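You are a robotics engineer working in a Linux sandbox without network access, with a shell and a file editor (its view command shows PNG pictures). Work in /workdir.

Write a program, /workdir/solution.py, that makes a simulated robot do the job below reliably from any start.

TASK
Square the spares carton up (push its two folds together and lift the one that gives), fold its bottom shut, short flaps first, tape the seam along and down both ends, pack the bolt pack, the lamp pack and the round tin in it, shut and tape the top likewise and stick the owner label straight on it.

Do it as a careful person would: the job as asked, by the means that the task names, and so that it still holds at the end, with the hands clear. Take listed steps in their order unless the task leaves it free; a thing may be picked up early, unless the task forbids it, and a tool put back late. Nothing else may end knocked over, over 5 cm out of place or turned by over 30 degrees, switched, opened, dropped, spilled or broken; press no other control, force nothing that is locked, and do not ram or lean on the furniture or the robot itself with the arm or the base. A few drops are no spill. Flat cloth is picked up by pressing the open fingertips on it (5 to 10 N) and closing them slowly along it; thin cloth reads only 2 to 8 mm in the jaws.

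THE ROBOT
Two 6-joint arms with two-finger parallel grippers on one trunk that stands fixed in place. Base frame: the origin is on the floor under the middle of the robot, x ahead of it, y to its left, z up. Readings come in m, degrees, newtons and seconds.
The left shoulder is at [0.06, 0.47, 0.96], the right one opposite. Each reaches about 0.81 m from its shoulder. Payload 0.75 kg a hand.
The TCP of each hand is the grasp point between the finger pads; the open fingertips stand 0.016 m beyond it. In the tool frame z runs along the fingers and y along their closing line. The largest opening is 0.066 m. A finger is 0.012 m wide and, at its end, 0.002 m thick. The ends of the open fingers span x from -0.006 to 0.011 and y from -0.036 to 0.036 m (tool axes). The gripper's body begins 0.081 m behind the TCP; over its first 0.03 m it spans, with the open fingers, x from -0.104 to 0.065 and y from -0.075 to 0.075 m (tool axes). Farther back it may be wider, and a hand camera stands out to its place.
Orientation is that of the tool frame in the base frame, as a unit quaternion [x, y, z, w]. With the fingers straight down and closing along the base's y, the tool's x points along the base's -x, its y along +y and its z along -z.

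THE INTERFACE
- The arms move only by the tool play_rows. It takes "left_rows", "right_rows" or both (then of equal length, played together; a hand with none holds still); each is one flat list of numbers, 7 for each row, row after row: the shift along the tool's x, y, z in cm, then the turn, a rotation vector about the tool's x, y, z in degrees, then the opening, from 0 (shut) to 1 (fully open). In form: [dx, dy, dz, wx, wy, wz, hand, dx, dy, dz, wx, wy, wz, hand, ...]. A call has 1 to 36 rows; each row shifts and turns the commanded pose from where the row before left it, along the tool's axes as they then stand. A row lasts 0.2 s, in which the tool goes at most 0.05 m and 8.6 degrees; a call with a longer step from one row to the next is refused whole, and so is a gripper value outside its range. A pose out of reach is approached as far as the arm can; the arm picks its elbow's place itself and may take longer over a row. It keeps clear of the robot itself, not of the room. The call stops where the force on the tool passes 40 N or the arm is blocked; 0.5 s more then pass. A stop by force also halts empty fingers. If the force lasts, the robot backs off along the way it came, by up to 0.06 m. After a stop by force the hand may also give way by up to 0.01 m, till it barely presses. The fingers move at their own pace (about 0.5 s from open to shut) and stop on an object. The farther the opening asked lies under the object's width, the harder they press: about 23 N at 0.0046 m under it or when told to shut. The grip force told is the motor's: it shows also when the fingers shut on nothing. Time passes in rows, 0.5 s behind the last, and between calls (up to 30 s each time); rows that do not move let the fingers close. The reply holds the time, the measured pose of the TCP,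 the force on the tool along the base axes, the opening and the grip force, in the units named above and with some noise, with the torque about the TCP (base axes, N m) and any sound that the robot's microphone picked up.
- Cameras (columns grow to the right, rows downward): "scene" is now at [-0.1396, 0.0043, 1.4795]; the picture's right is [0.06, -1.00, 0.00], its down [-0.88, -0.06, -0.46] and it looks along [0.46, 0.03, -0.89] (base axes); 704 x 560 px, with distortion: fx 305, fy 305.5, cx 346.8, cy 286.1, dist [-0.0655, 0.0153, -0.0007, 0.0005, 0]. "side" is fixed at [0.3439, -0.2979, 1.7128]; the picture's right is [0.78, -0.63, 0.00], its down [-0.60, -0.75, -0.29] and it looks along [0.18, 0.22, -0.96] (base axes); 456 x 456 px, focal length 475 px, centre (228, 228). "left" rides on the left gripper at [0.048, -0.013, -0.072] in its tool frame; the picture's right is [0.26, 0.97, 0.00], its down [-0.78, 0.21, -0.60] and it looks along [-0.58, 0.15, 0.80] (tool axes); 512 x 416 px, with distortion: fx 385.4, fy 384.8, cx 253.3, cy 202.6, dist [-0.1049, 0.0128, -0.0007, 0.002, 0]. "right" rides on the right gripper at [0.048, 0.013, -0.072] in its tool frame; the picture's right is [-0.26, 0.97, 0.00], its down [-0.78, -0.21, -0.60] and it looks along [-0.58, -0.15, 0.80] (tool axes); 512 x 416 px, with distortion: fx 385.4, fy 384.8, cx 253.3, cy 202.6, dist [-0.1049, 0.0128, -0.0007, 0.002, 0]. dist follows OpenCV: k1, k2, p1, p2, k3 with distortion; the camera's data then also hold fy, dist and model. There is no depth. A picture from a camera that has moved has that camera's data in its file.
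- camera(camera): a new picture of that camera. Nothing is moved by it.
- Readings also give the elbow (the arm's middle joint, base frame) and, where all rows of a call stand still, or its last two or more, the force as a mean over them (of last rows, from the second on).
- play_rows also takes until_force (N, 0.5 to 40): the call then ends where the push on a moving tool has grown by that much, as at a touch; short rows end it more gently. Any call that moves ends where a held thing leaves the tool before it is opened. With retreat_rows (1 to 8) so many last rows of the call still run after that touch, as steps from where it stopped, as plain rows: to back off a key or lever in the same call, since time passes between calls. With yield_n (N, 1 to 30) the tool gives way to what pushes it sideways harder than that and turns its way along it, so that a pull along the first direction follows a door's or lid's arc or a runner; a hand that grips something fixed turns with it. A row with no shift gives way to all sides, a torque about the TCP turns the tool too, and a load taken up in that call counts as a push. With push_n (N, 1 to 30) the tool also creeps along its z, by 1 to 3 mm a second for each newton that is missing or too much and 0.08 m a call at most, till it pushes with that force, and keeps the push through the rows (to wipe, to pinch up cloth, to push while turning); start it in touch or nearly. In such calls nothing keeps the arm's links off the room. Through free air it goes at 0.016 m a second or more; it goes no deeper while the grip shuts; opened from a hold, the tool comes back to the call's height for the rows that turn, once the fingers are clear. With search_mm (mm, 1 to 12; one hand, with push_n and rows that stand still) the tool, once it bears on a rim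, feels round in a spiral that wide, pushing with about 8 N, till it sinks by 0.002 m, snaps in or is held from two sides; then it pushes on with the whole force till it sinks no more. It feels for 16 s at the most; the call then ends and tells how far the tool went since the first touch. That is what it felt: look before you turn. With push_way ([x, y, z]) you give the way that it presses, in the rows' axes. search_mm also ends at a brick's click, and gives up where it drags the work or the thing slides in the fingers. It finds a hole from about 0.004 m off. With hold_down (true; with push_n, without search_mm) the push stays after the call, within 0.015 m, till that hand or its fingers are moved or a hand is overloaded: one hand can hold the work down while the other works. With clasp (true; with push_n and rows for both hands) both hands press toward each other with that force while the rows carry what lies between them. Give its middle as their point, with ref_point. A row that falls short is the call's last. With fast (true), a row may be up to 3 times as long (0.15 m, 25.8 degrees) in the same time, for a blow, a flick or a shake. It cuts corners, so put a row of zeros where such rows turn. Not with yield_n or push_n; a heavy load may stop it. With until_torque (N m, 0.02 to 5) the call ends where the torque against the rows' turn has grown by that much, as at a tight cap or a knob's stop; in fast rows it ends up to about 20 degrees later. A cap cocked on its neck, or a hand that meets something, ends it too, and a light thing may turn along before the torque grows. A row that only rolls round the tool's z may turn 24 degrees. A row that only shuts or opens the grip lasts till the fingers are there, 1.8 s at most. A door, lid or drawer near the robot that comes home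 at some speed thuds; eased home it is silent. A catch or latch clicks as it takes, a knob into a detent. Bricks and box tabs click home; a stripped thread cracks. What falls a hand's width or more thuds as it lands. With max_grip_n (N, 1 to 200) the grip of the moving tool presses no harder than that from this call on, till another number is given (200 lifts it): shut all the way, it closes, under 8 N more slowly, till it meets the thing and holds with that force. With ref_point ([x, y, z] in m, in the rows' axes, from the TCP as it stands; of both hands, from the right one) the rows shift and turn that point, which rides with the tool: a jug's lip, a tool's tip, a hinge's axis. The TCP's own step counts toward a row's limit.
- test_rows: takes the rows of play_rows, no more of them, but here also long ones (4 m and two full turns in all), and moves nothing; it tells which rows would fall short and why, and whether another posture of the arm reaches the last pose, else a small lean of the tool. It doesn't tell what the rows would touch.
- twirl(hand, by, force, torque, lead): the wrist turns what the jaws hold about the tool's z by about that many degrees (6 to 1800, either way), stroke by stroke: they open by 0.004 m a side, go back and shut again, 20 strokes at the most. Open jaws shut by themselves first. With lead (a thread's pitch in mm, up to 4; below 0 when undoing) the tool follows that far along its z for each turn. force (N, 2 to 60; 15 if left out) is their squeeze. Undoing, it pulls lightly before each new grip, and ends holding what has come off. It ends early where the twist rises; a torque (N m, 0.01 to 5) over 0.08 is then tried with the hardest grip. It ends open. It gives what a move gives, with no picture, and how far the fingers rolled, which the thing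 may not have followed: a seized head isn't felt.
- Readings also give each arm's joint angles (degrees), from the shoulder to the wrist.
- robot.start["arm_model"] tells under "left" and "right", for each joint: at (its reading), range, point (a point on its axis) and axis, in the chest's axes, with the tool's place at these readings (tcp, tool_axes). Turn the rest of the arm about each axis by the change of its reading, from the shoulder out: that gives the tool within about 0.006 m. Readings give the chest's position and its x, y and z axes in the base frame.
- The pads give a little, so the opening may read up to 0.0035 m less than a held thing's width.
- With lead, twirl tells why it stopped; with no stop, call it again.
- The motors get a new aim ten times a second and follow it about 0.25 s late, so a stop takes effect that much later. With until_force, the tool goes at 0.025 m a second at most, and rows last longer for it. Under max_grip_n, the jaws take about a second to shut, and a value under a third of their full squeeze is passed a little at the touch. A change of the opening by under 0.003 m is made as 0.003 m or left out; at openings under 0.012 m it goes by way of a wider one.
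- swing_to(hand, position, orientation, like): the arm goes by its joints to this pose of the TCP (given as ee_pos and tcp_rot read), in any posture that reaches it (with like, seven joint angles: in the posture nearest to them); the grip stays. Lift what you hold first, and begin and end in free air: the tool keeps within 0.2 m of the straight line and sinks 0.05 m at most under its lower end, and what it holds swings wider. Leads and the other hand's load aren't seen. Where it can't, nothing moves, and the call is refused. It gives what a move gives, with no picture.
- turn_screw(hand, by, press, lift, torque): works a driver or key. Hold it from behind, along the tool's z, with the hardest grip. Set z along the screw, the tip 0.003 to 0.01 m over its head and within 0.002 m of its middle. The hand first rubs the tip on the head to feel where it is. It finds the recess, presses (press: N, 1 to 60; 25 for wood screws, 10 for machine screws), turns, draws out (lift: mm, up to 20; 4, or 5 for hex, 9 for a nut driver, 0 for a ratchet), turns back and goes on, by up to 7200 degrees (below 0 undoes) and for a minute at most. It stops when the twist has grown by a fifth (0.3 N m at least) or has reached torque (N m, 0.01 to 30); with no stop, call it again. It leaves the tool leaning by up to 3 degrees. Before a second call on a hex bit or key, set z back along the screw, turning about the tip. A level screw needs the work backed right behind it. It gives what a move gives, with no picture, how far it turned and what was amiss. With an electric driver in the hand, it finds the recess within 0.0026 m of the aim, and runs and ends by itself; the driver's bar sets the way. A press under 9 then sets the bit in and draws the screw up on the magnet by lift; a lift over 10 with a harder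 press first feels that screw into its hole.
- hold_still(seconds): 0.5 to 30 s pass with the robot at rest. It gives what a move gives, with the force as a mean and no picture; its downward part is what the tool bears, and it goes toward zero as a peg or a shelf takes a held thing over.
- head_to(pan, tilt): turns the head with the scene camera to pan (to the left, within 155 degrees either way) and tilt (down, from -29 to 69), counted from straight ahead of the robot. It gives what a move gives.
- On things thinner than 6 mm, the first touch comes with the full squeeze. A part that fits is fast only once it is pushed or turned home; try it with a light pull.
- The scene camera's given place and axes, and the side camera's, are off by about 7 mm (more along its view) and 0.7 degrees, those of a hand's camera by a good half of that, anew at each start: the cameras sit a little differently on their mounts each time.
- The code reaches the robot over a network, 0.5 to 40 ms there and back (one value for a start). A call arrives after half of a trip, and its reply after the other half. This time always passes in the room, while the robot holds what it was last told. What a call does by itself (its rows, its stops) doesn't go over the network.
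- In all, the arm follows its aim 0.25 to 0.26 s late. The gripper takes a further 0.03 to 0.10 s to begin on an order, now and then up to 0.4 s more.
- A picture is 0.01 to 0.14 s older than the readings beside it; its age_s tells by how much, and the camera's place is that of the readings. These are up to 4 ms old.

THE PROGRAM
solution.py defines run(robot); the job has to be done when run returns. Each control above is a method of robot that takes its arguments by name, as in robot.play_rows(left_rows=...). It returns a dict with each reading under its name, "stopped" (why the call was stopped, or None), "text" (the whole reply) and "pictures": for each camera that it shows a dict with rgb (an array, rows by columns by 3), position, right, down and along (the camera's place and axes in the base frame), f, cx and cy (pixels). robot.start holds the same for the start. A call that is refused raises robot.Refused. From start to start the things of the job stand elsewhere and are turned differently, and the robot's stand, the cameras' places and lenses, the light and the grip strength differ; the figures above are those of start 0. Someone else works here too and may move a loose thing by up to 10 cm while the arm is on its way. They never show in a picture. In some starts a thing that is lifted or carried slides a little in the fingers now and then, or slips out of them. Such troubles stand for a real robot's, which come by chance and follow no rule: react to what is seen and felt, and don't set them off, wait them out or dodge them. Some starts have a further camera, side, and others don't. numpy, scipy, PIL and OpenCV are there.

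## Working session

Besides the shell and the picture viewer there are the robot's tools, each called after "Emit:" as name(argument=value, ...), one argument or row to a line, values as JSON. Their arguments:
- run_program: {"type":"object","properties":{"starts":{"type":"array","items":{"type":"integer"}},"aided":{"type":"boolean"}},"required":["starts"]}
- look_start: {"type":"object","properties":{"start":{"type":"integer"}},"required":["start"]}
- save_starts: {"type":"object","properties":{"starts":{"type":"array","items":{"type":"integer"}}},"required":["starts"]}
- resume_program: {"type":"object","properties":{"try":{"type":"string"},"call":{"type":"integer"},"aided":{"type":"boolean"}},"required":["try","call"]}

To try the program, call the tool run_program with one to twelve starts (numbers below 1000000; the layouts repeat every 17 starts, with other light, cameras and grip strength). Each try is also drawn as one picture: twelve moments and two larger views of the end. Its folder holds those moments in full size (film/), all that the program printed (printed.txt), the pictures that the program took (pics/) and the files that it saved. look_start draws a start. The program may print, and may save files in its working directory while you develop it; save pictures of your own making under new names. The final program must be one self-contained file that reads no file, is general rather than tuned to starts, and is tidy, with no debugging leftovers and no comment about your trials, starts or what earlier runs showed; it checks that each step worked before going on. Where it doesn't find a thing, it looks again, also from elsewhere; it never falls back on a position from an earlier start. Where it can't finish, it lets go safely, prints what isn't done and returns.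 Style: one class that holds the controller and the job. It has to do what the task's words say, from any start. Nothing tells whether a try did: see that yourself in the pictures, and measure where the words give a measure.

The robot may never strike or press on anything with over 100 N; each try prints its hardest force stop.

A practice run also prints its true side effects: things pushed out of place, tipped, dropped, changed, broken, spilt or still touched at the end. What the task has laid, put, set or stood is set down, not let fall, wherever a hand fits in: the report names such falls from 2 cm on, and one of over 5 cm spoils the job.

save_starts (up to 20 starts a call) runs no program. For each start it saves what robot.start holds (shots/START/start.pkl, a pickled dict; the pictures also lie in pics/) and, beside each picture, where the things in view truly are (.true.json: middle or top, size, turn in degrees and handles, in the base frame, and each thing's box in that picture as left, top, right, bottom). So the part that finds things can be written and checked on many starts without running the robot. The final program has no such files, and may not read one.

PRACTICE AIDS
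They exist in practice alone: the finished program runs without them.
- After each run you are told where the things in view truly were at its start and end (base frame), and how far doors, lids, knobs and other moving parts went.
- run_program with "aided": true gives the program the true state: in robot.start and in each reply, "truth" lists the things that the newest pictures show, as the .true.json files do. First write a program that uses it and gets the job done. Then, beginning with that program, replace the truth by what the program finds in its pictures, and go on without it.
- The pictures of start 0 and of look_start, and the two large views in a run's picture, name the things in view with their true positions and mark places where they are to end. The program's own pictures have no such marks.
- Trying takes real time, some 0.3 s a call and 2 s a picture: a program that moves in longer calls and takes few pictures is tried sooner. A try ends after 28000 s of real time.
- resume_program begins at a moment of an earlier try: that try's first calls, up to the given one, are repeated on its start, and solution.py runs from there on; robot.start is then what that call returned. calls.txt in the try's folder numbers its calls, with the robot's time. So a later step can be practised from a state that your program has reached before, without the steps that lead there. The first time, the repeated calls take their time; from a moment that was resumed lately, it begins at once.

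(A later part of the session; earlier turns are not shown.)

```bash
cd /workdir && cat src/d_motion.py src/e_see.py src/f_plan.py
```

```text
class Packer:
    """The controller of both arms, and the job."""

    def __init__(self, robot):
        self.robot = robot
        self.reply = robot.start
        self.head = None
        self.box = None
        self.things = {}
        self.sounds = ''
        self.arm = {}
        for hand in HANDS:
            arm = self.arm[hand] = SimpleNamespace(
                offset=np.zeros(6), shift=np.zeros(3), mount=np.zeros(6), slip=np.zeros(6), push=np.zeros(3),
                load=(0.0, np.zeros(3)), held=np.zeros((0, 3)), nose=np.zeros(3), grip=self.width(hand),
                command=self.reading(hand))
            arm.q = self.joints(hand)

    # -------------------------------------------------------------- the arms

    def reading(self, hand):
        return (np.array(self.reply[hand + '_ee_pos']),
                Rotation.from_quat(self.reply[hand + '_tcp_rot']).as_matrix())

    def width(self, hand):
        return float(self.reply[hand + '_gripper_width'])

    def force(self, hand):
        return np.array(self.reply[hand + '_force'])

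    def read_joints(self, hand):
        """The joint readings, sharpened by the finer reading of the TCP."""
        q = np.delete(np.array(self.reply[hand + '_joint angles'], float), 2)
        p, _, points, axes = chain(hand, q)
        J = np.radians(np.cross(axes, p - points).T)
        return q + J.T @ np.linalg.solve(J @ J.T + 4e-6 * np.eye(3), self.reading(hand)[0] - p)

    def joints(self, hand):
        return self.read_joints(hand) + self.arm[hand].offset

    def placed(self, hand, q):
        p, R = fk(hand, q)
        return p + self.arm[hand].shift, R

    def pose(self, hand):
        """Where the tool truly is."""
        return self.placed(hand, self.joints(hand))

    def aim(self, hand):
        """Where the tool was last sent."""
        return self.placed(hand, self.arm[hand].q)

    def solve(self, hand, p, R, near=None):
        return ik(hand, p - self.arm[hand].shift, R, near)

    def lead(self, hand, q, slip, push):
        """How far the command must lead the joints against friction, weight and a wanted push."""
        p, R, points, axes = chain(hand, q)
        mass, centre = self.arm[hand].load

        def torque(at, force):
            return (np.cross(at - points, force) * axes).sum(1)

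        own = (torque((points[1] + points[2]) / 2, -7.85 * Z) * [1, 1, 0, 0, 0, 0]
               + torque((points[2] + points[3]) / 2, -7.36 * Z) * [1, 1, 1, 0, 0, 0]
               + torque(points[3] + R @ [-0.015, 0, 0.09], -7.36 * Z))
        carried = torque(p + R @ centre, -9.81 * mass * Z)
        return (slip * (FRICTION + LOAD_FRICTION * np.abs(own + carried)) - DROOP * own
                + np.degrees((torque(p + R @ self.arm[hand].nose, push) - carried) / STIFFNESS))

    def rows_for(self, paths):
        """The rows for lists of (joints, opening, push) of equal length, and the step that each row belongs to."""
        rows, steps = {hand: [] for hand in paths}, []
        for k, states in enumerate(zip(*paths.values())):
            moves = {}
            for hand, (q, grip, push) in zip(paths, states):
                arm = self.arm[hand]
                arm.slip, arm.q, arm.push = np.clip(arm.slip + (q - arm.q) / 0.15, -1, 1), q, push
                (p0, R0), arm.command = arm.command, fk(hand, q - arm.offset + self.lead(hand, q, arm.slip, push))
                moves[hand] = (R0, arm.command[0] - p0, turn_of(R0.T @ arm.command[1]), np.clip(grip / JAW, 0, 1))
            parts = 1 + int(max(max(np.linalg.norm(d) / 0.049, np.linalg.norm(w) / 8.5) for _, d, w, _ in moves.values()))
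            steps += [k] * parts
            for hand, (R0, d, w, opening) in moves.items():
                rows[hand] += [[*((R0 @ turned(w * i / parts)).T @ d * 100 / parts), *(w / parts), opening]
                               for i in range(parts)]
        return rows, steps

    def play(self, paths, **options):
        """Plays lists of (joints, opening, push), one list a hand. Returns why it stopped, or None.

        A flap that gives way in the jaws counts with the robot as a lost thing; empty hands go on after that stop."""
        count, self.sounds = max(len(path) for path in paths.values()), ''
        paths = {hand: path + path[-1:] * (count - len(path)) for hand, path in paths.items()}
        for _ in range(6):
            rows, steps = self.rows_for(paths)
            for part in np.array_split(np.arange(len(steps)), -(-len(steps) // 36)):
                self.reply = self.robot.play_rows(
                    **{hand + '_rows': [float(v) for i in part for v in rows[hand][i]] for hand in paths}, **options)
                self.sounds += ' '.join(re.findall('heard: (.*)', self.reply['text']))
                if self.reply['stopped']:
                    break
            stopped, row = self.reply['stopped'], re.search(r'stopped in row (\d+)', self.reply['text'])
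            last = part[min(int(row[1]), len(part)) - 1 if row else -1]
            for hand in paths:
                self.arm[hand].grip = rows[hand][last][6] * JAW
            if stopped:
                self.take_over(paths)
            if 'left the tool' not in str(stopped) or any(len(self.arm[hand].held) for hand in paths):
                break
            paths = {hand: path[steps[last]:] for hand, path in paths.items()}
        return stopped

    def take_over(self, moving):
        """Starts afresh from the measured poses, as the robot does after a stop; a resting hand presses again."""
        for hand, arm in self.arm.items():
            arm.command = self.reading(hand)
            if hand in moving:
                arm.q, arm.slip, arm.push = self.joints(hand), np.zeros(6), np.zeros(3)
        for hand, arm in self.arm.items():
            if hand not in moving:
                rows, _ = self.rows_for({hand: [(arm.q, arm.grip, arm.push)]})
                self.reply = self.robot.play_rows(**{hand + '_rows': np.ravel(rows[hand]).tolist()})

    def plan(self, goals, speed, spin, start=None):
        """Joint paths along straight lines through the waypoints, the hands in step; None if out of reach."""
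        state, paths = {}, {hand: [] for hand in goals}
        for hand in goals:
            arm = self.arm[hand]
            q = arm.q if start is None else start[hand]
            state[hand] = (q, way(*self.placed(hand, q), arm.grip, arm.push))
        for k in range(max(len(ways) for ways in goals.values())):
            legs = {}
            for hand, ways in goals.items():
                a, b = state[hand][1], ways[min(k, len(ways) - 1)]
                legs[hand] = (a, b, turn_of(a.R.T @ b.R))
            count = max(1, int(np.ceil(5 * max(max(np.linalg.norm(b.p - a.p) / speed, np.linalg.norm(w) / spin)
                                               for a, b, w in legs.values()) - 1e-6)))
            for hand, (a, b, w) in legs.items():
                q, grip = state[hand][0], a.grip if b.grip is None else b.grip
                for t in np.arange(1, count + 1) / count:
                    before, q = q, self.solve(hand, a.p + t * (b.p - a.p), a.R @ turned(t * w), q)
                    if margin(q) < 0 or np.abs(q - before).max() > 50:
                        return None
                    paths[hand].append((q, grip, a.push + t * (b.push - a.push)))
                state[hand] = (q, way(b.p, b.R, grip, b.push))
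        return paths

    def move(self, speed=0.15, spin=35.0, options=None, **goals):
        """Moves one hand or both through waypoints. Returns why it stopped, or None."""
        goals = {hand: ways if isinstance(ways, list) else [ways] for hand, ways in goals.items()}
        paths = self.plan(goals, speed, spin)
        if paths is None:
            raise RuntimeError('a pose is out of reach of the ' + ' or '.join(goals) + ' arm')
        return self.play(paths, **(options or {}))

    def swing(self, **goals):
        """Moves by the joints to postures, given as (joints, opening)."""
        return self.play({hand: self.sweep(hand, self.arm[hand].q, q, self.arm[hand].grip if grip is None else grip)
                          for hand, (q, grip) in goals.items()})

    def trim(self, *hands, gain=0.7):
        """In free air: learns from the miss how the robot's command differs from the one kept here."""
        for hand in hands:
            arm = self.arm[hand]
            (p, R), (p0, R0) = fk(hand, self.read_joints(hand)), fk(hand, arm.q - arm.offset)
            arm.command = (arm.command[0] + gain * (p - p0), turned(gain * turn_of(R @ R0.T)) @ arm.command[1])

    def settle(self, *hands, within=0.0012, tries=3):
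        """In free air: corrects the hands until they are where they were sent."""
        for _ in range(tries):
            paths = {}
            for hand in hands:
                arm = self.arm[hand]
                if np.linalg.norm(self.pose(hand)[0] - self.aim(hand)[0]) > within:
                    self.trim(hand)
                    paths[hand] = [(arm.q, arm.grip, arm.push)]
                    arm.q = self.joints(hand)
            if not paths:
                return
            self.play(paths)

    def jaws(self, force=None, **openings):
        """Opens or shuts the jaws where they are."""
        options = {} if force is None else {'max_grip_n': force}
        return self.play({hand: [(self.arm[hand].q, grip, self.arm[hand].push)] * 2
                          for hand, grip in openings.items()}, **options)

    def shifted(self, hand, by, grip=None):
        p, R = self.aim(hand)
        return way(p + by, R, grip)


    def unload(self, hand):
        arm = self.arm[hand]
        arm.load, arm.held, arm.nose = (0.0, np.zeros(3)), np.zeros((0, 3)), np.zeros(3)
    # ----------------------------------------------------------- calibration

    def look(self, camera):
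        """A new picture, with the camera's true place and the robot's own parts masked."""
        view = view_of(self.robot.camera(camera=camera)['pictures'][camera])
        view.camera = camera
        if camera == 'scene':
            self.mask_arms(view)
        else:
            view.read, view.opening = self.read_joints(camera), self.width(camera)
            self.place_camera(view)
            self.mask_arms(view)
        return view

    def camera_pose(self, hand, read):
        p, R = self.placed(hand, read + self.arm[hand].offset)
        c, C = mounted(hand, self.arm[hand].mount)
        return p + R @ c, R @ C

    def place_camera(self, view):
        view.p, view.R = self.camera_pose(view.camera, view.read)

    def arm_parts(self, hand, q, opening):
        """The arm as convex bodies, the fingers first."""
        p, R, points, axes = chain(hand, q)
        p, points = p + self.arm[hand].shift, points + self.arm[hand].shift
        parts = [p + corners @ R.T for corners in (*finger_points(opening), *HAND_BLOCKS)]
        for a, b in ((points[3], points[2]), (points[2], points[1])):
            axes = frame(b - a, y=rz(SIDE[hand] * q[0]) @ Y)
            parts.append(a + block((-0.04, 0.04), (-0.04, 0.04), (-0.03, np.linalg.norm(b - a) + 0.03)) @ axes.T)
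        return parts

    def mask_arms(self, view):
        if view.camera == 'scene' and self.head is not None:
            view.p, view.R = self.head
        for hand in HANDS:
            parts = self.arm_parts(hand, self.joints(hand), self.width(hand))
            own = hand == view.camera
            for corners in parts[:2] if own else parts:
                grow = (30 if self.head is None else 9) if own else 2 if view.camera == 'scene' else 6
                view.free &= 1 - outline_mask(view, corners, grow)

    def park(self, *hands):
        self.swing(**{hand: (PARKED, None) for hand in hands})
        self.trim(*hands, gain=0.5)

    def survey(self):
        """Looks the table over with both hands, and works out where the hands and cameras truly are."""
        self.reply = self.robot.head_to(pan=0, tilt=50)
        self.park(*HANDS)
        scene, views = self.look('scene'), []
        for q in SURVEY:
            self.swing(left=(q, JAW), right=(q, JAW))
            self.trim(*HANDS, gain=0.3)
            views += [self.look(hand) for hand in HANDS]
        self.park(*HANDS)
        self.calibrate_arms(views)
        self.calibrate_head(scene, views)
        return scene, views

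    def calibrate_arms(self, views):
        first, second, ray1, ray2 = table_matches(views)
        spread = np.tile([1, 0.5, 0.5, 3, 3, 3, 0.005, 0.005, 0.005, 0.3, 0.3, 0.3, 0.001, 0.001, 0.002], 2)
        aims = {hand: self.arm[hand].q - self.arm[hand].offset for hand in HANDS}

        def misfit(x):
            for hand, values in zip(HANDS, np.split(x * spread, 2)):
                self.arm[hand].offset, self.arm[hand].mount, self.arm[hand].shift = np.split(values, [6, 12])
            p, R = (np.array(a) for a in zip(*(self.camera_pose(view.camera, view.read) for view in views)))

            def spot(k, ray):
                d = np.einsum('nij,nj->ni', R[k], ray)
                return (p[k] + d * ((TABLE - p[k, 2]) / d[:, 2])[:, None])[:, :2]

            return np.concatenate([(spot(first, ray1) - spot(second, ray2)).ravel() / 0.002, x])

        x = np.zeros(len(spread))
        for scale in (10.0, 0.5):
            x = least_squares(misfit, x, loss='soft_l1', f_scale=scale, max_nfev=12).x
        miss = 0.002 * np.median(np.abs(misfit(x)))
        if miss > 0.0015:
            raise RuntimeError('the hand cameras disagree about the table')
        for hand in HANDS:
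            self.arm[hand].q = aims[hand] + self.arm[hand].offset
        for view in views:
            self.place_camera(view)
        return miss, len(first)

    def calibrate_head(self, scene, views):
        """Fits the scene camera to the table as the hand cameras saw it."""
        step, half = 0.002, 22
        grid = level_grid(0.12, 1.05, -0.75, 0.75, TABLE, step)
        textures, seen = (np.sum(a, 0, dtype=np.float32) for a in zip(*(grain(v, grid, 1.4, 10) for v in views)))
        known = textures / np.maximum(seen, 1)
        p, R = scene.p, scene.R
        spread = np.array([0.008, 0.008, 0.008, 0.7, 0.7, 0.7])
        for reach in (22, 3):
            texture, bare = grain(scene, grid, 0.8, 10)
            spots, pixels = [], []
            edge = half + reach
            for i in range(edge, grid.shape[0] - edge, 18):
                for j in range(edge, grid.shape[1] - edge, 18):
                    patch = np.s_[i - half:i + half + 1, j - half:j + half + 1]
                    if ((seen[patch] > 0) & (bare[patch] > 0)).mean() < 0.85:
                        continue
                    score = cv2.matchTemplate(texture[i - edge:i + edge + 1, j - edge:j + edge + 1], known[patch],
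                                              cv2.TM_CCOEFF_NORMED)
                    a, b = np.unravel_index(score.argmax(), score.shape)
                    if score[a, b] > 0.55 and 0 < min(a, b) and max(a, b) < 2 * reach:
                        shift = np.array([a + peak(*score[a - 1:a + 2, b]), b + peak(*score[a, b - 1:b + 2]), reach])
                        spots.append(grid[i, j])
                        pixels.append(project(scene, grid[i, j] - step * (shift - reach)))
            if len(spots) < 20:
                raise RuntimeError('the scene camera does not show enough of the table')
            spots, pixels = np.array(spots), np.array(pixels)

            def misfit(x, keep):
                scene.p, scene.R = p + (x * spread)[:3], turned((x * spread)[3:]) @ R
                return np.concatenate([(project(scene, spots[keep]) - pixels[keep]).ravel() / 0.3, x])

            x, keep, every = np.zeros(6), np.ones(len(spots), bool), slice(None)
            for limit in (4.0, 1.5, 1.0):
                x = least_squares(misfit, x, loss='soft_l1', f_scale=0.7, args=(keep,), max_nfev=30).x
                miss = np.linalg.norm(misfit(x, every)[:-6].reshape(-1, 2), axis=1)
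                keep = miss < max(limit, np.median(miss))
        self.head = (scene.p, scene.R)
        return x * spread, keep.sum(), len(keep), np.median(miss) * 0.3


    # --------------------------------------------------------- keeping clear

    def links(self, hand, q):
        """Points along the forearm and the upper arm."""
        points = chain(hand, q)[2] + self.arm[hand].shift
        return np.vstack([np.linspace(points[3], points[2], 10), np.linspace(points[2], points[1], 8)[:5]])

    def room(self, hand, q, opening, bodies):
        """How far the arm in this posture, with what it holds, stays from the bodies."""
        p, R = self.placed(hand, q)
        points = p + np.vstack([hand_skin(opening), self.arm[hand].held]) @ R.T
        return min(gap(points, bodies), gap(self.links(hand, q), bodies) - 0.04)

    def other_arm(self, hand):
        other = HANDS[hand == 'left']
        arm = self.arm[other]
        p, R = self.placed(other, arm.q)
        shapes = [*finger_points(arm.grip), *HAND_BLOCKS] + [arm.held] * (len(arm.held) > 0)
        bodies = [body(p + R @ (c.min(0) + c.max(0)) / 2, R, np.ptp(c, axis=0)) for c in shapes]
        joints = chain(other, arm.q)[2]
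        return bodies + [body((a + b) / 2, frame(b - a, y=rz(SIDE[other] * arm.q[0]) @ Y), (0.08, 0.08, 0.36))
                         for a, b in ((joints[1], joints[2]), (joints[2], joints[3]))]

    def around(self, *but):
        """All that stands on the table, but for the things named."""
        bodies = [thing for name, thing in self.things.items() if name not in but]
        return bodies if 'carton' in but else bodies + panels(self.box)

    def eased(self, hand, w):
        """The waypoint, leant about the fingertips toward the shoulder as far as the arm's reach demands."""
        tip = w.p + TIP * w.R[:, 2]
        axis = unit(np.cross(w.R[:, 2], tip - SHOULDER[hand]))
        for lean in range(0, 60, 2):
            R = turned(lean * axis) @ w.R
            if np.linalg.norm(tip - (TIP + HAND) * R[:, 2] - SHOULDER[hand]) < 0.595:
                break
        return tip_way(tip, R, w.grip, w.push)

    def follow(self, hand, ways):
        """The postures in which the arm can go straight through all the waypoints, or None."""
        first = self.solve(hand, ways[0].p, ways[0].R)
        for q in () if first is None else sorted((first, flipped(first)), key=lambda q: abs(q[3]) - 60 * (q[4] > 0)):
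            postures, fine = [], True
            for a, b in zip(ways[:1] + ways, ways):
                turn = turn_of(a.R.T @ b.R)
                count = 1 + int(max(np.linalg.norm(b.p - a.p) / 0.03, np.linalg.norm(turn) / 10))
                for t in np.arange(1, count + 1) / count:
                    if fine:
                        before, q = q, self.solve(hand, a.p + t * (b.p - a.p), a.R @ turned(t * turn), q)
                        fine = margin(q) > 5 and abs(q[4]) > 10 and np.abs(q - before).max() < 45
                postures.append(q)
            if fine:
                return postures
        return None

    def choose(self, hand, options, bodies, enough=0.015):
        """Of (cost, waypoints, value) options: the value of the cheapest one in reach with enough room."""
        best = (-np.inf, None)
        for cost, ways, value in sorted(options, key=lambda option: option[0]):
            score = enough - cost
            if score <= best[0]:
                break
            postures = self.follow(hand, ways)
            for q, w in zip(postures or (), ways):
                if score > best[0]:
                    score = min(score, self.room(hand, q, w.grip or 0.0, bodies) - cost)
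            if postures and score > best[0]:
                best = (score, value, cost)
        if best[1] is None:
            raise RuntimeError(f'the {hand} arm does not reach the work')
        self.note(f'chose {hand} room {best[0] + best[2]:.4f} cost {best[2]:.4f}', None)
        return best[1]

    def sweep(self, hand, q0, q1, grip):
        """A path that moves all joints evenly, but for the wrist's rolls, which rest while it straightens."""
        if q0[4] * q1[4] < 0 and np.abs(q1 - q0)[[3, 5]].max() > 1:
            a, b = (q0 + (q1 - q0) * np.clip((q0[4] - bend) / (q0[4] - q1[4]), 0, 1)
                    for bend in np.sign(q0[4]) * np.array([14, -14]))
            a[[3, 5]] = b[[3, 5]] = (a + b)[[3, 5]] / 2
            return self.sweep(hand, q0, a, grip) + self.sweep(hand, a, b, grip) + self.sweep(hand, b, q1, grip)
        poses = [fk(hand, q0 + t * (q1 - q0)) for t in np.linspace(0, 1, 9)]
        count = 1 + int(8 * max(max(np.linalg.norm(b[0] - a[0]) / 0.04, np.linalg.norm(turn_of(a[1].T @ b[1])) / 8)
                                for a, b in zip(poses, poses[1:])))
        count = max(count, int(np.abs(q1 - q0).max() / 12))
        return [(q0 + (q1 - q0) * k / count, grip, np.zeros(3)) for k in range(1, count + 1)]

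    def route(self, hand, goal, grip, bodies):
        """A path through free air to a posture."""
        start = self.arm[hand].q
        need = min(0.025, *(self.room(hand, q, grip, bodies) - 0.003 for q in (start, goal)))

        def raised(q, by):
            p, R = self.placed(hand, q)
            return self.solve(hand, p + by * (Z + 0.3 * unit((SHOULDER[hand] - p) * [1, 1, 0])), R, q)

        detours = [[]]
        for by in (0.05, 0.1, 0.16, 0.24):
            detours += [[raised(goal, by)], [raised(start, by)], [raised(start, by), raised(goal, by)]]
        detours += [[PARKED]] + [[raised(start, by), PARKED, raised(goal, by)] for by in (0.05, 0.1, 0.16)]
        chance = np.random.default_rng(0)
        detours += [[q + chance.normal(0, 18, 6) for q in (start, goal)] for _ in range(150)]
        for detour in detours:
            if all(margin(q) > 0 for q in detour):
                stops = [start, *detour, goal]
                path = [step for a, b in zip(stops, stops[1:]) for step in self.sweep(hand, a, b, grip)]
                postures = [start] + [step[0] for step in path]
                postures += [(a + b) / 2 for a, b in zip(postures, postures[1:])]
                if all(self.room(hand, q, grip, bodies) >= need for q in postures):
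                    return path
        raise RuntimeError(f'the {hand} arm finds no free way')

    def travel(self, but=(), **goals):
        """Takes the hands through free air to the first of the waypoints ahead of them; for None, parks them."""
        starts, paths = {hand: self.arm[hand].q for hand in goals}, {}
        try:
            for hand, ways in goals.items():
                postures = [PARKED] if ways is None else self.follow(hand, ways)
                if postures is None:
                    raise RuntimeError(f'a pose is out of reach of the {hand} arm')
                q, grip = postures[0], self.arm[hand].grip if ways is None or ways[0].grip is None else ways[0].grip
                paths[hand] = self.route(hand, q, grip, [*FURNITURE, *self.around(*but), *self.other_arm(hand)])
                self.arm[hand].q = q
            apart = True
            for k in range(max(map(len, paths.values())) if len(paths) == 2 else 0):
                (q, grip, _), (self.arm['right'].q, _, _) = (paths[h][min(k, len(paths[h]) - 1)] for h in HANDS)
                apart = apart and self.room('left', q, grip, self.other_arm('left')) > 0.01
        finally:
            for hand, q in starts.items():
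                self.arm[hand].q = q
        for group in [paths] if apart else [{hand: path} for hand, path in paths.items()]:
            if self.play(group):
                raise RuntimeError('an arm met something on its way')
            self.trim(*group, gain=0.4)
```

```bash
cd /workdir && cat src/h_square.py src/i_fold.py src/j_tape.py src/k_pack.py
```

```text
    # ------------------------------------------------- squaring the carton up

    def on_table(self, spot, R, grip, toward, lift=0.0, push=(0, 0, 0)):
        """The waypoint with the fingertips on the table and their foremost low corner at a spot."""
        tips = np.vstack([finger[:4] for finger in finger_points(grip)]) @ R.T
        return way(spot - toward * (tips @ toward).max() + (lift - tips[:, 2].min()) * Z, R, grip, push)

    def stop_pose(self, fold, yaw, aside):
        """How the left hand can bear on the lower layer of the left fold: its axes, and where along the fold."""
        Q, options, points = rz(yaw), [], hand_skin(0.0)
        for roll, lean, back in itertools.product(range(0, 360, 15), range(20, 36, 3), range(-10, 41, 10)):
            R = ry(-back) @ rx(-lean) @ rz(roll) @ frame(-Z, Y)
            edges = np.vstack([finger[:8] for finger in finger_points(0.0)]) @ R.T
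            foremost = edges[edges[:, 1].argmin()]
            height = foremost[2] - edges[:, 2].min()
            if 0.0015 < height < 0.0044:
                beyond = (points @ R.T - foremost)[points[:, 2] < -0.02]
                more = 98 - np.degrees(np.arctan2(beyond[:, 2], -beyond[:, 1])).min()
                for along in (0.0, -0.012, -0.022, 0.012):
                    first = self.on_table(fold + Q @ [along, 0.008, 0], Q @ R, 0.0, -Q[:, 1])
                    last = self.on_table(aside + along * X, rx(-more) @ R, 0.0, -Y, 0.03)
                    ways = [moved(first, 0.09 * Z), first, self.on_table(aside + along * X, R, 0.0, -Y), last]
                    cost = 0.1 * abs(along) + 1e-4 * more + 2 * abs(height - 0.003)
                    options.append((cost, ways, (ways, R, more, along)))
        return self.choose('left', options, [FURNITURE[1], *self.around('carton')])

    def pusher_pose(self, fold, yaw, along):
        """How the right hand's two fingers can bear on the top edge of the right fold."""
        Q, options = rz(yaw), []
        for side, lean, grip, shift in itertools.product((1, -1), (6, 0), (0.046, 0.03), (0.0, 0.008, -0.008)):
            at = np.clip(along + shift, grip / 2 - 0.042, 0.042 - grip / 2)
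            R = rx(lean) @ frame(-Z, x=-side * Y)
            cost = 3e-4 * (6 - lean) + 0.002 * (side < 0) + 0.15 * (0.046 - grip) + 0.3 * abs(at - along)
            options.append((cost, [self.on_table(fold + Q @ [at, -LONG - SHORT - 0.012, 0], Q @ R, grip, Q[:, 1])],
                            (R, grip, at)))
        return self.choose('right', options, self.around('carton'), 0.008)

    def feel_table(self, **poses):
        """Sets the fingertips on the table and corrects the arms' height by what they read there."""
        self.move(speed=0.02, **{hand: way(w.p - 0.0025 * Z, w.R, w.grip) for hand, w in poses.items()})
        for hand, w in poses.items():
            arm, (p, R) = self.arm[hand], self.pose(hand)
            high = p[2] + (np.vstack(finger_points(self.width(hand))) @ R[2]).min() - TABLE
            arm.shift, arm.mount = arm.shift - high * Z, arm.mount - high * np.eye(6)[2]

    def square_up(self, force):
        """Pushes the two folds together, lifts the right one and brings the walls upright."""
        fold = self.box.p + self.box.R @ [(LONG + SHORT * cos(self.box.skew)) / 2, 0, 0]
        fold[2], yaw = TABLE, heading(self.box.R[:, 2])
        aside = np.array([self.depth, 0.05, TABLE])
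        ways, stop, more, along = self.stop_pose(fold, yaw, aside)
        pusher, grip, at = self.pusher_pose(fold, yaw, along)
        sides = np.vstack(finger_points(grip)) @ pusher.T
        low, high = (rim[rim[:, 1].argmax()] * [0, 1, 1] for rim in (sides[:4], sides[4:8]))

        def hands(skew, push, shifted=0.0, leant=0.0, back=0.0, down=0.0):
            Q, spot = rz(yaw * (1 - shifted)), fold + shifted * (aside - fold) + back * Y
            left = self.on_table(spot + Q @ [along, 0.002 * sin(skew), 0], Q @ rx(-more * leant) @ stop, 0.0, -Q[:, 1],
                                 0.03 * leant + 0.003 * (down == 0), Q @ [0, -0.85 * push, -down])
            edge = [at, -LONG - SHORT * cos(skew) - 0.002 * sin(skew), 2 * BOARD + SHORT * sin(skew)]
            touch = low + unit(high - low) * np.interp(skew, (10, 40), (0.009, 0.012))
            return left, way(spot + Q @ (edge - touch), Q @ pusher, grip, Q @ [0, push, 0])

        def go(steps, speed):
            left, right = zip(*steps)
            return self.move(left=list(left), right=list(right), speed=speed)

        Q = rz(yaw)
        beside = {'left': self.on_table(fold + Q @ [along, 0.008, 0], Q @ stop, 0.0, -Q[:, 1]),
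                  'right': self.on_table(fold + Q @ [at, -LONG - SHORT - 0.012, 0], Q @ pusher, grip, Q[:, 1])}
        self.travel(left=ways, right=[moved(beside['right'], 0.09 * Z), beside['right']])
        self.move(speed=0.08, **{hand: way(w.p + 0.016 * Z, w.R) for hand, w in beside.items()})
        self.settle(*HANDS)
        self.feel_table(**beside)
        self.move(speed=0.02, **{hand: way(w.p + 0.003 * Z, w.R) for hand, w in beside.items()})
        go([hands(2, 0), hands(2, 0, down=4)] + [hands(2, f, down=4) for f in np.linspace(4, force, 5)], 0.02)
        self.note('pushed')
        go([hands(a, force, down=4) for a in (6, 10)], 0.015)
        self.note('gave')
        go([hands(a, np.interp(a, (10, 16, 25, 40, 55), (force, 12, 8, 5, 3)), down=4) for a in range(13, 56, 3)], 0.06)
        self.note('55')
        go([hands(55, 2), hands(55, 2, 1), hands(60, 2, 1, 0.3)], 0.06)
        self.note('moved')
        go([hands(a, 2, 1, min(1.0, (a - 50) / 30)) for a in range(65, 91, 5)], 0.07)
        self.note('square')
        go([hands(a, 1, 1, np.clip((a - 50) / 30, 0, 1), 0.07 * min(1.0, (90 - a) / 50)) for a in range(85, 29, -5)], 0.07)
        self.note('released')
        self.box = lying(aside + 0.07 * Y, 0.0, 28.0)
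        self.move(left=self.shifted('left', [0, 0.01, 0.1]),
                  right=[self.shifted('right', [0, -0.025, 0.02]), self.shifted('right', [0, -0.03, 0.1])])

    def flap_grip(self, box, k, fold, slant, side, grip=None, depth=0.03):
        """The waypoint that holds upper flap k by its edge, the hand slanted in the flap's plane."""
        w = flap(box, k, fold)
        R = frame(w.along * sin(slant) - w.reach * cos(slant), y=side * w.face)
        return tip_way(w.hinge + w.reach * (FLAP - depth), R, grip)

    def stand_up(self):
        """Takes the lying tube by its upper bottom flap and stands it on end, bottom up."""
        box = carton(self.box.p, self.box.R @ rx(180), 180 - self.box.skew)
        hinge = wall(box, 3).hinge
        offset = box.R[:, 0] * ((box.p - hinge) @ box.R[:, 0] - 0.01)
        hinge, yaw = hinge + offset, heading(-box.R[:, 2])
        goal = np.array([self.depth + 0.055, -0.05, TABLE + FLAP + HIGH + 0.001])
        options = []
        for side, slant, bend in itertools.product((1, -1), (22, 30, 38), (35, 42, 50)):
            hold = moved(self.flap_grip(box, 3, -bend, slant, side, JAW, 0.036), offset)
            under = moved(hold, -min(0.038, hold.p[2] - TABLE - 0.05) * Z)

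            def carried(to, tilt):
                turn = ry(tilt) @ rz(-yaw)
                return way(to + turn @ (hold.p - hinge), turn @ hold.R)

            ways = [moved(under, 0.045 * box.R[:, 2] + 0.06 * Z), moved(under, 0.045 * box.R[:, 2]), under, hold,
                    carried(hinge + 0.1 * Z, 10), carried(goal + [-0.12, 0, 0.055], 90 - bend),
                    carried(goal + [-0.05, 0, 0.022], 90 - bend), carried(goal, 90 - bend)]
            options.append((1e-4 * (slant - 22) + 3e-4 * (bend - 35), ways, ways))
        ways = self.choose('right', options, [FURNITURE[1], *self.around('carton')])
        self.travel(right=ways)
        self.move(right=ways[1], speed=0.1)
        self.settle('right')
        self.move(right=ways[2:4], speed=0.06)
        self.note('scooped')
        self.jaws(right=0.0)
        self.note('pinched')
        self.move(right=ways[4:6], speed=0.1)
        self.note('hangs', ['scene'])
        self.move(right=ways[6:], speed=0.06)
        self.note('stands')
        self.jaws(right=0.04)
        self.move(right=moved(ways[-1], -0.06 * ways[-1].R[:, 2]))
        self.box = carton([self.depth, -0.04, TABLE + FLAP + HIGH / 2], rz(90), 135)

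    def pinch(self, box, hold, fold=0.0):
        """The waypoint of a hand that pinches an upper flap, given as (flap, place along it, slant, side)."""
        k, along, slant, side = hold
        return moved(self.flap_grip(box, k, fold, slant, side, 0.0, 0.033), along * wall(box, k).along)

    def lead_by_flaps(self, places, stages):
        """Pinches two opposite flaps, given as (flap, place along it, slants), and leads the carton through stages."""
        box, holds, ways = self.box, {}, {}
        path = [box, *(carton(stage.p + 0.007 * Z, stage.R, stage.skew) for stage in (box, *stages)), stages[-1]]
        for hand, (k, along, slants, sides) in places.items():
            options = []
            for side, slant, bend in itertools.product(sides, slants, (0, 10)):
                held = [self.pinch(stage, (k, along, slant, side), -bend) for stage in path]
                held = [self.eased(hand, moved(held[0], 0.055 * Z, JAW)), moved(held[0], 0, JAW), *held[1:]]
                cost = 1e-4 * (abs(slant) + 3 * bend)
                options.append((cost, held, (held, (k, along, slant, side))))
            ways[hand], holds[hand] = self.choose(hand, options, [])
        self.travel(**ways)
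        self.settle(*HANDS, within=0.003)
        self.move(speed=0.08, **{hand: w[1] for hand, w in ways.items()})
        self.jaws(left=0.0, right=0.0)
        self.note('pinched')
        self.move(speed=0.08, **{hand: w[2:] for hand, w in ways.items()})
        self.box = carton(stages[-1].p, stages[-1].R, stages[-1].skew, box.flaps)
        return holds

    def let_go(self, *hands):
        """Opens the jaws and draws them off a flap."""
        self.jaws(**{hand: 0.04 for hand in hands})
        self.move(**{hand: self.eased(hand, self.shifted(hand, 0.055 * unit(Z - self.aim(hand)[1][:, 2])))
                     for hand in hands})

    def at_work(self, yaw, skew=90.0):
        return carton([self.depth - 0.01, np.interp(yaw, (90, SEAM), (-0.015, -0.05)), self.box.p[2]], rz(yaw), skew)

    def true_up(self):
        """Bends the corners past square, so that they stay square."""
        slants = range(-24, 25, 8)
        self.lead_by_flaps({'left': (0, 0.0, slants, (1, -1)), 'right': (2, 0.0, slants, (1, -1))},
                           [self.at_work(90, skew) for skew in (90, 28, 90)])
        self.let_go(*HANDS)

    def turn_carton(self, yaw):
        return self.lead_by_flaps({'left': (3, 0.082, (-45, -30, -15), (1, -1)), 'right': (1, 0.075, (0,), (-1,))},
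                                  [self.at_work(yaw)])

    # ------------------------------------------------------ folding the flaps

    def flap_push(self, k, fold, R, grip, radius, aside=0.0, force=0.0):
        """The waypoint at which the fingers bear on the outside of upper flap k, a tip so far from its crease."""
        w = flap(self.box, k, fold)
        radius -= abs(R[:, 1] @ w.reach) * grip / 2
        points = (finger_skin(grip) - TIP * Z) @ R.T
        over = points[(0.02 < points @ w.reach + radius) & (points @ w.reach + radius < FLAP)]
        spot = w.hinge + w.reach * radius + w.along * aside + w.face * (BOARD / 2 - (over @ w.face).min())
        return tip_way(spot, R, grip, -force * w.face)

    def fold_short_flaps(self):
        """Folds both short flaps past level, each hand pushing against the other."""
        ways = {}
        for hand, k in (('left', 0), ('right', 2)):
            out, arc = wall(self.box, k).out, []
            for fold in (-15, 0, 15, 30, 50, 70, 90, 110, 126):
                lean = np.interp(fold, (0, 90, 130), (32, 15, 6))
                R = frame(-Z * cos(lean) - out * sin(lean), x=-out)
                arc.append(self.flap_push(k, fold, R, 0.056, 0.056, force=2.0 * (fold > 0)))
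            ways[hand] = [self.eased(hand, moved(arc[0], 0.05 * Z))] + arc
        self.travel(**ways)
        self.settle(*HANDS, within=0.003)
        self.move(speed=0.06, **{hand: w[1:] for hand, w in ways.items()})
        self.note('folded')
        self.move(speed=0.1, **{hand: [moved(back, 0) for back in w[-2:3:-1]] for hand, w in ways.items()})
        self.box.flaps[0, [0, 2]] = 62

    def astride(self, hold, lean, grip, inside, height, push=(0, 0, 0)):
        """The waypoint of a hand astride an upper flap, by the place of the outer fingertip from the crease."""
        k, along, slant, side = hold
        w = flap(self.box, k, lean)
        R = frame(w.along * sin(slant) - w.reach * cos(slant), y=side * w.face)
        spot = w.hinge + along * w.along - inside * w.out + height * Z - w.face * grip / 2
        low = min((R @ [x, 0, 0] for x in (-0.002, 0.009)), key=lambda corner: corner[2])
        return tip_way(spot - low, R, grip, push)

    def outer_push(self, hold, fold, lean, grip, force, radius=0.06):
        """The waypoint at which the outer finger of a hand astride a flap pushes it in."""
        return self.astride(hold, lean, grip, radius * sin(fold) - 0.002 * cos(fold),
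                            radius * cos(fold) + 0.002 * sin(fold), -force * flap(self.box, hold[0], fold).face)

    def crease_left_flap(self):
        """Squeezes the left short flap against its wall, so that it springs back no higher than level."""
        options = []
        for side, slant, along in itertools.product((1, -1), (8, 12, 16), (0.008, 0.016, 0.024)):
            hold = (0, -side * along, -side * slant, side)
            ways = [self.astride(hold, lean, JAW, -0.02, height)
                    for lean, height in ((-12, 0.1), (-5, 0.03), (0, 0.0), (0, -0.028))]
            options.append((1e-4 * slant, ways, (ways, hold)))
        ways, hold = self.choose('left', options, panels(self.box)[5:8:2], 0.01)
        self.travel(right=None, left=ways)
        self.settle('left', within=0.003)
        self.move(speed=0.07, left=ways[1:] + [self.astride(hold, 0, grip, -0.002 - 4 * grip ** 2, -0.028)
                                               for grip in np.linspace(0.06, 0.0, 9)])
        self.jaws(left=0.0)
        self.note('squeezed')
        self.move(speed=0.08, left=[self.astride(hold, 0, grip, -0.006, -0.028) for grip in (0.02, 0.035, 0.05)]
                  + [moved(w, 0, 0.05) for w in ways[2::-1]])
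        self.box.flaps[0, 0] = 90

    def fold_over_edge(self, hand, k, along):
        """Folds a long flap with the inner finger of the open hand; the outer one ends on the wall, as a stop."""
        w, options = flap(self.box, k, -34), []
        for side, slant in itertools.product((1, -1), range(-36, 37, 9)):
            R = frame(w.along * sin(slant) - w.reach * cos(slant), y=side * w.face)
            arc = [self.flap_push(k, fold, R, JAW, np.interp(fold, (45, 90), (0.07, 0.054)), along, 6 * (fold > 0))
                   for fold in (-12, *range(0, 91, 15))]
            ways = [moved(arc[0], 0.03 * Z)] + arc
            options.append((1e-4 * abs(slant), ways, ways))
        ways = self.choose(hand, options, self.other_arm(hand) + self.around('carton'))
        self.travel(**{hand: ways})
        self.settle(hand, within=0.003)
        self.move(speed=0.06, **{hand: ways[1:5]}); self.note('30')
        self.move(speed=0.06, **{hand: ways[5:7]}); self.note('60')
        self.move(speed=0.06, **{hand: ways[7:] + [way(ways[-1].p, ways[-1].R, push=-8 * Z)]})
        self.box.flaps[0, k] = 90
        self.note('folded')
        return ways

    def fold_long_flaps(self, left, right):
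        """With both long flaps pinched: folds them over the short ones, and leaves a left finger on each."""
        self.let_go('left')
        self.jaws(right=0.026)
        self.move(speed=0.05, right=[self.astride(right, 0, 0.026, -0.004, height) for height in (0.05, -0.01)])
        self.box.flaps[0, 2] = 90
        self.note('held')
        first = self.fold_over_edge('left', 3, -0.06)
        self.move(right=self.eased('right', self.astride(right, 0, 0.026, -0.012, 0.11)))
        second = self.fold_over_edge('right', 1, 0.06)
        self.move(speed=0.08, left=[moved(w, 0) for w in first[-2:3:-1]])
        self.box.flaps[0, 3] = 45
        hold = (3, 0.03, -42, 1)
        ways = [self.outer_push(hold, fold, 0, 0.055, max(0, fold - 45) / 7.5, 0.06) for fold in (30, 45, 60, 75, 90)]
        self.travel(left=[moved(ways[0], 0.03 * Z)] + ways)
        self.move(speed=0.06, left=ways + [way(ways[-1].p, ways[-1].R, push=-15 * Z)])
        self.box.flaps[0] = 90
        self.note('astride')
        self.move(right=moved(second[3], 0))

    # ----------------------------------------------------------------- taping

    def gun_ways(self, grips):
        """The waypoints that reach the lying gun and raise it head down, and which of the grips they use."""
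        gun, options = self.things['gun'], []
        for (k, grip), swivel in itertools.product(enumerate(grips), range(0, -23, -2)):
            G = rz(swivel) @ gun.R
            hold = way(gun.p + gun.R @ grip.p, G @ grip.R, 0.05)
            ways = [moved(hold, 0.08 * Z), hold]
            for pitch, swing in ((12, 5), (24, 15), (36, 30), (48, 48)):
                spot = hold.p - G[:, 0] * max(0, hold.p[0] - 0.47) * pitch / 48
                spot[2] = TABLE - 0.004 - ((GUN_SKIN - grip.p) @ ry(pitch)[2]).min()
                ways.append(way(spot, rz(-swing) @ G @ ry(pitch) @ grip.R, 0.0))
            ways.append(way(ways[-1].p + 0.06 * Z, rz(-75) @ G @ ry(70) @ grip.R, 0.0))
            options.append((1e-4 * abs(swivel) + 1e-3 * k, ways, (ways, grip)))
        return self.choose('right', options, self.around('gun'))

    def carry_gun(self, grip):
        """Notes how the hand sits on the gun, in the gun's axes."""
        arm, self.gun_grip = self.arm['right'], grip
        arm.load = (GUN_MASS, (GUN_BALANCE - grip.p) @ grip.R)
        arm.held, arm.nose = (GUN_SKIN - grip.p) @ grip.R, (ROLLER - grip.p) @ grip.R

    def take_gun(self):
        ways, grip = self.gun_ways([way(GUN_GRIP, ry(-tilt) @ frame(-Z, -Y)) for tilt in (0, 6, 12, 20)])
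        self.travel(right=ways)
        self.settle('right')
        self.move(right=ways[1], speed=0.08)
        self.jaws(right=0.0)
        self.note('gripped')
        self.carry_gun(grip)
        self.move(right=ways[2:], speed=0.08)

    def put_gun_back(self):
        ways, _ = self.gun_ways([self.gun_grip])
        self.travel(but=('gun',), right=ways[:1:-1])
        self.move(right=ways[-2:1:-1] + [moved(ways[1], 0, 0.0)], speed=0.08)
        self.unload('right')
        self.jaws(right=0.05)
        self.move(right=ways[0])

    def roller_at(self, along, height, lean, push=(0, 0)):
        """The waypoint that sets the gun's roller over the seam, its handle leant the way of the run."""
        run = self.box.R[:, 0]
        G = frame(np.cross(Z, run), x=-Z * cos(lean) - run * sin(lean))
        spot = self.box.p + along * run + (HIGH / 2 + BOARD / 2 + height) * Z
        return way(spot + G @ (self.gun_grip.p - ROLLER), G @ self.gun_grip.R, None, push[0] * run + push[1] * Z)

    def roll(self, *stops, speed=0.04):
        """Takes the roller through stops given as for roller_at, and tells whether tape was heard to come off."""
        self.move(speed=speed, spin=22, right=[self.roller_at(*stop) for stop in stops])
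        self.note(f'{np.round(stops[-1][:3], 3)}')
        return 'rip' in self.sounds

    def start_tape(self):
        """Lays the tape up the far end and onto the top, clear of the step where the long flaps end."""
        r, far = ROLLER_RADIUS, -LONG / 2 - BOARD - ROLLER_RADIUS
        beside = [(far - 0.025, 0.04, 12), (far - 0.015, -0.058, 10)]
        self.travel(but=('gun',), right=[self.roller_at(*stop) for stop in
                                         (*beside, (far, r, -12), (-far, r, 15), (-far, -0.06, 55))])
        self.see_gun_in_hand()
        self.roll(*beside, speed=0.1)
        self.settle('right')
        self.roll((far, -0.058, 10, (4, 0)), (far, -0.014, 15, (4, 0)), (far, -0.002, 12, (2, 0)))
        self.roll((far + 0.006, r + 0.01, 4, (0, 1)), (far + 0.027, r + 0.008, -10), (far + 0.032, r, -12, (0.5, -6)))
        self.roll((-0.035, r, -12, (0.5, -7)))

    def end_tape(self):
        """Lays the tape on to the near end and down it, and cuts it with the blade."""
        r, near = ROLLER_RADIUS, LONG / 2 + BOARD + ROLLER_RADIUS
        self.roll((near - 0.042, r, 6, (0.5, -7)), (near - 0.02, r, 15, (0, -4)), speed=0.05)
        self.roll((near, r, 35), (near + 0.007, 0.002, 55), (near + 0.007, -0.009, 55))
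        for height, force in ((-0.01, 4), (-0.007, 4.5), (-0.012, 6), (-0.006, 6)):
            if self.roll((near, height, 55, (-force, 0))):
                break
        self.roll((near, -0.016, 56, (-5, 0)), (near, -0.056, 56, (-5, 0)), speed=0.03)
        for lean in (45, 40, 35, 30):
            self.roll((near + 4e-4 * max(0, 42 - lean), -0.06, lean, (-4, 0)))
            if 'snap' in self.sounds:
                break
        self.roll((near + 0.04, -0.06, 33), (near + 0.05, 0.04, 20), speed=0.08)

    def tape_seam(self):
        """Rolls the tape up the far end, along the seam and down the near end, and cuts it there."""
        self.start_tape()
        w = flap(self.box, 3, -42)
        rest = self.flap_push(3, 90, frame(w.along * sin(-20) - w.reach * cos(-20), y=w.face), 0.0, 0.03, 0.02)
        self.move(speed=0.08, left=[self.shifted('left', 0.015 * Z), moved(rest, 0.015 * Z), rest,
                                    way(rest.p, rest.R, push=-12 * Z)])
        self.end_tape()

    # ------------------------------------------------ turning over and packing

    def clasp(self, box, k, spot, tilt, force, off=0.0):
        """The waypoint of an open hand with its fingertips on long wall k and its camera toward the shut end."""
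        w, tube = wall(box, k), box.R[:, 2]
        R = frame(-w.out * cos(tilt) - tube * sin(tilt), x=tube)
        off += BOARD / 2 - min(x * R[:, 0] @ w.out for x in (-0.002, 0.009))
        return tip_way(w.p + box.R @ spot + off * w.out, R, JAW, -force * w.out + 0.06 * force * Z)

    def rolled(self, roll, lift):
        """The carton, shut at one end, rolled so far from standing on its flaps and so high over the table."""
        box = carton(np.zeros(3), rz(175) @ ry(-roll), 90, [[90] * 4, [0] * 4])
        corners = np.vstack([corners_of(part) for part in panels(box)])
        box.p = np.array([self.depth - 0.01, -0.05, 0]) - (corners.min(0) + corners.max(0)) / 2
        box.p[2] = TABLE + lift - corners[:, 2].min()
        return box

    def turn_over(self, force=8.0):
        """Clasps the carton between the fingertips and rolls it onto its end, and then onto its bottom."""
        first, second = np.array([0.03, 0, 0.022]), np.array([0.03, 0, -0.033])
        box, side, done = self.box, self.rolled(90, -0.002), self.rolled(180, -0.002)
        steps = [[(box, first, 20, 0, 0.02)], [(box, first, 20, 0), (box, first, 20, force)],
                 [(carton(box.p + 0.02 * Z, box.R), first, 18, force)]
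                 + [(self.rolled(roll, 0.02), first, 15 - roll / 6, force) for roll in range(0, 91, 15)],
                 [(side, first, 0, force), (side, first, 0, 0), (side, first, 0, 0, 0.012),
                  (side, second, 0, 0, 0.012), (side, second, 0, 0), (side, second, 0, force)],
                 [(self.rolled(roll, 0.02), second, 20 - roll / 4.5, force) for roll in range(90, 181, 15)],
                 [(done, second, -20, force), (done, second, -20, 0), (done, second, -24, 0, 0.012)],
                 [(self.rolled(180, 0.06), second, -35, 0, 0.03)]]
        ways = [{hand: [self.clasp(stage, k, *rest) for stage, *rest in step] for hand, k in zip(HANDS, (3, 1))}
                for step in steps]
        self.travel(**{hand: [w for step in ways for w in step[hand]] for hand in HANDS})
        self.settle(*HANDS, within=0.003)
        for step, speed in zip(ways[1:], (0.03, 0.08, 0.04, 0.08, 0.04, 0.1)):
            self.move(speed=speed, spin=30, **step)
            self.note('roll', ['scene'])
        self.box = carton(done.p + 0.002 * Z, done.R @ ry(180), 90, done.flaps[::-1])
```

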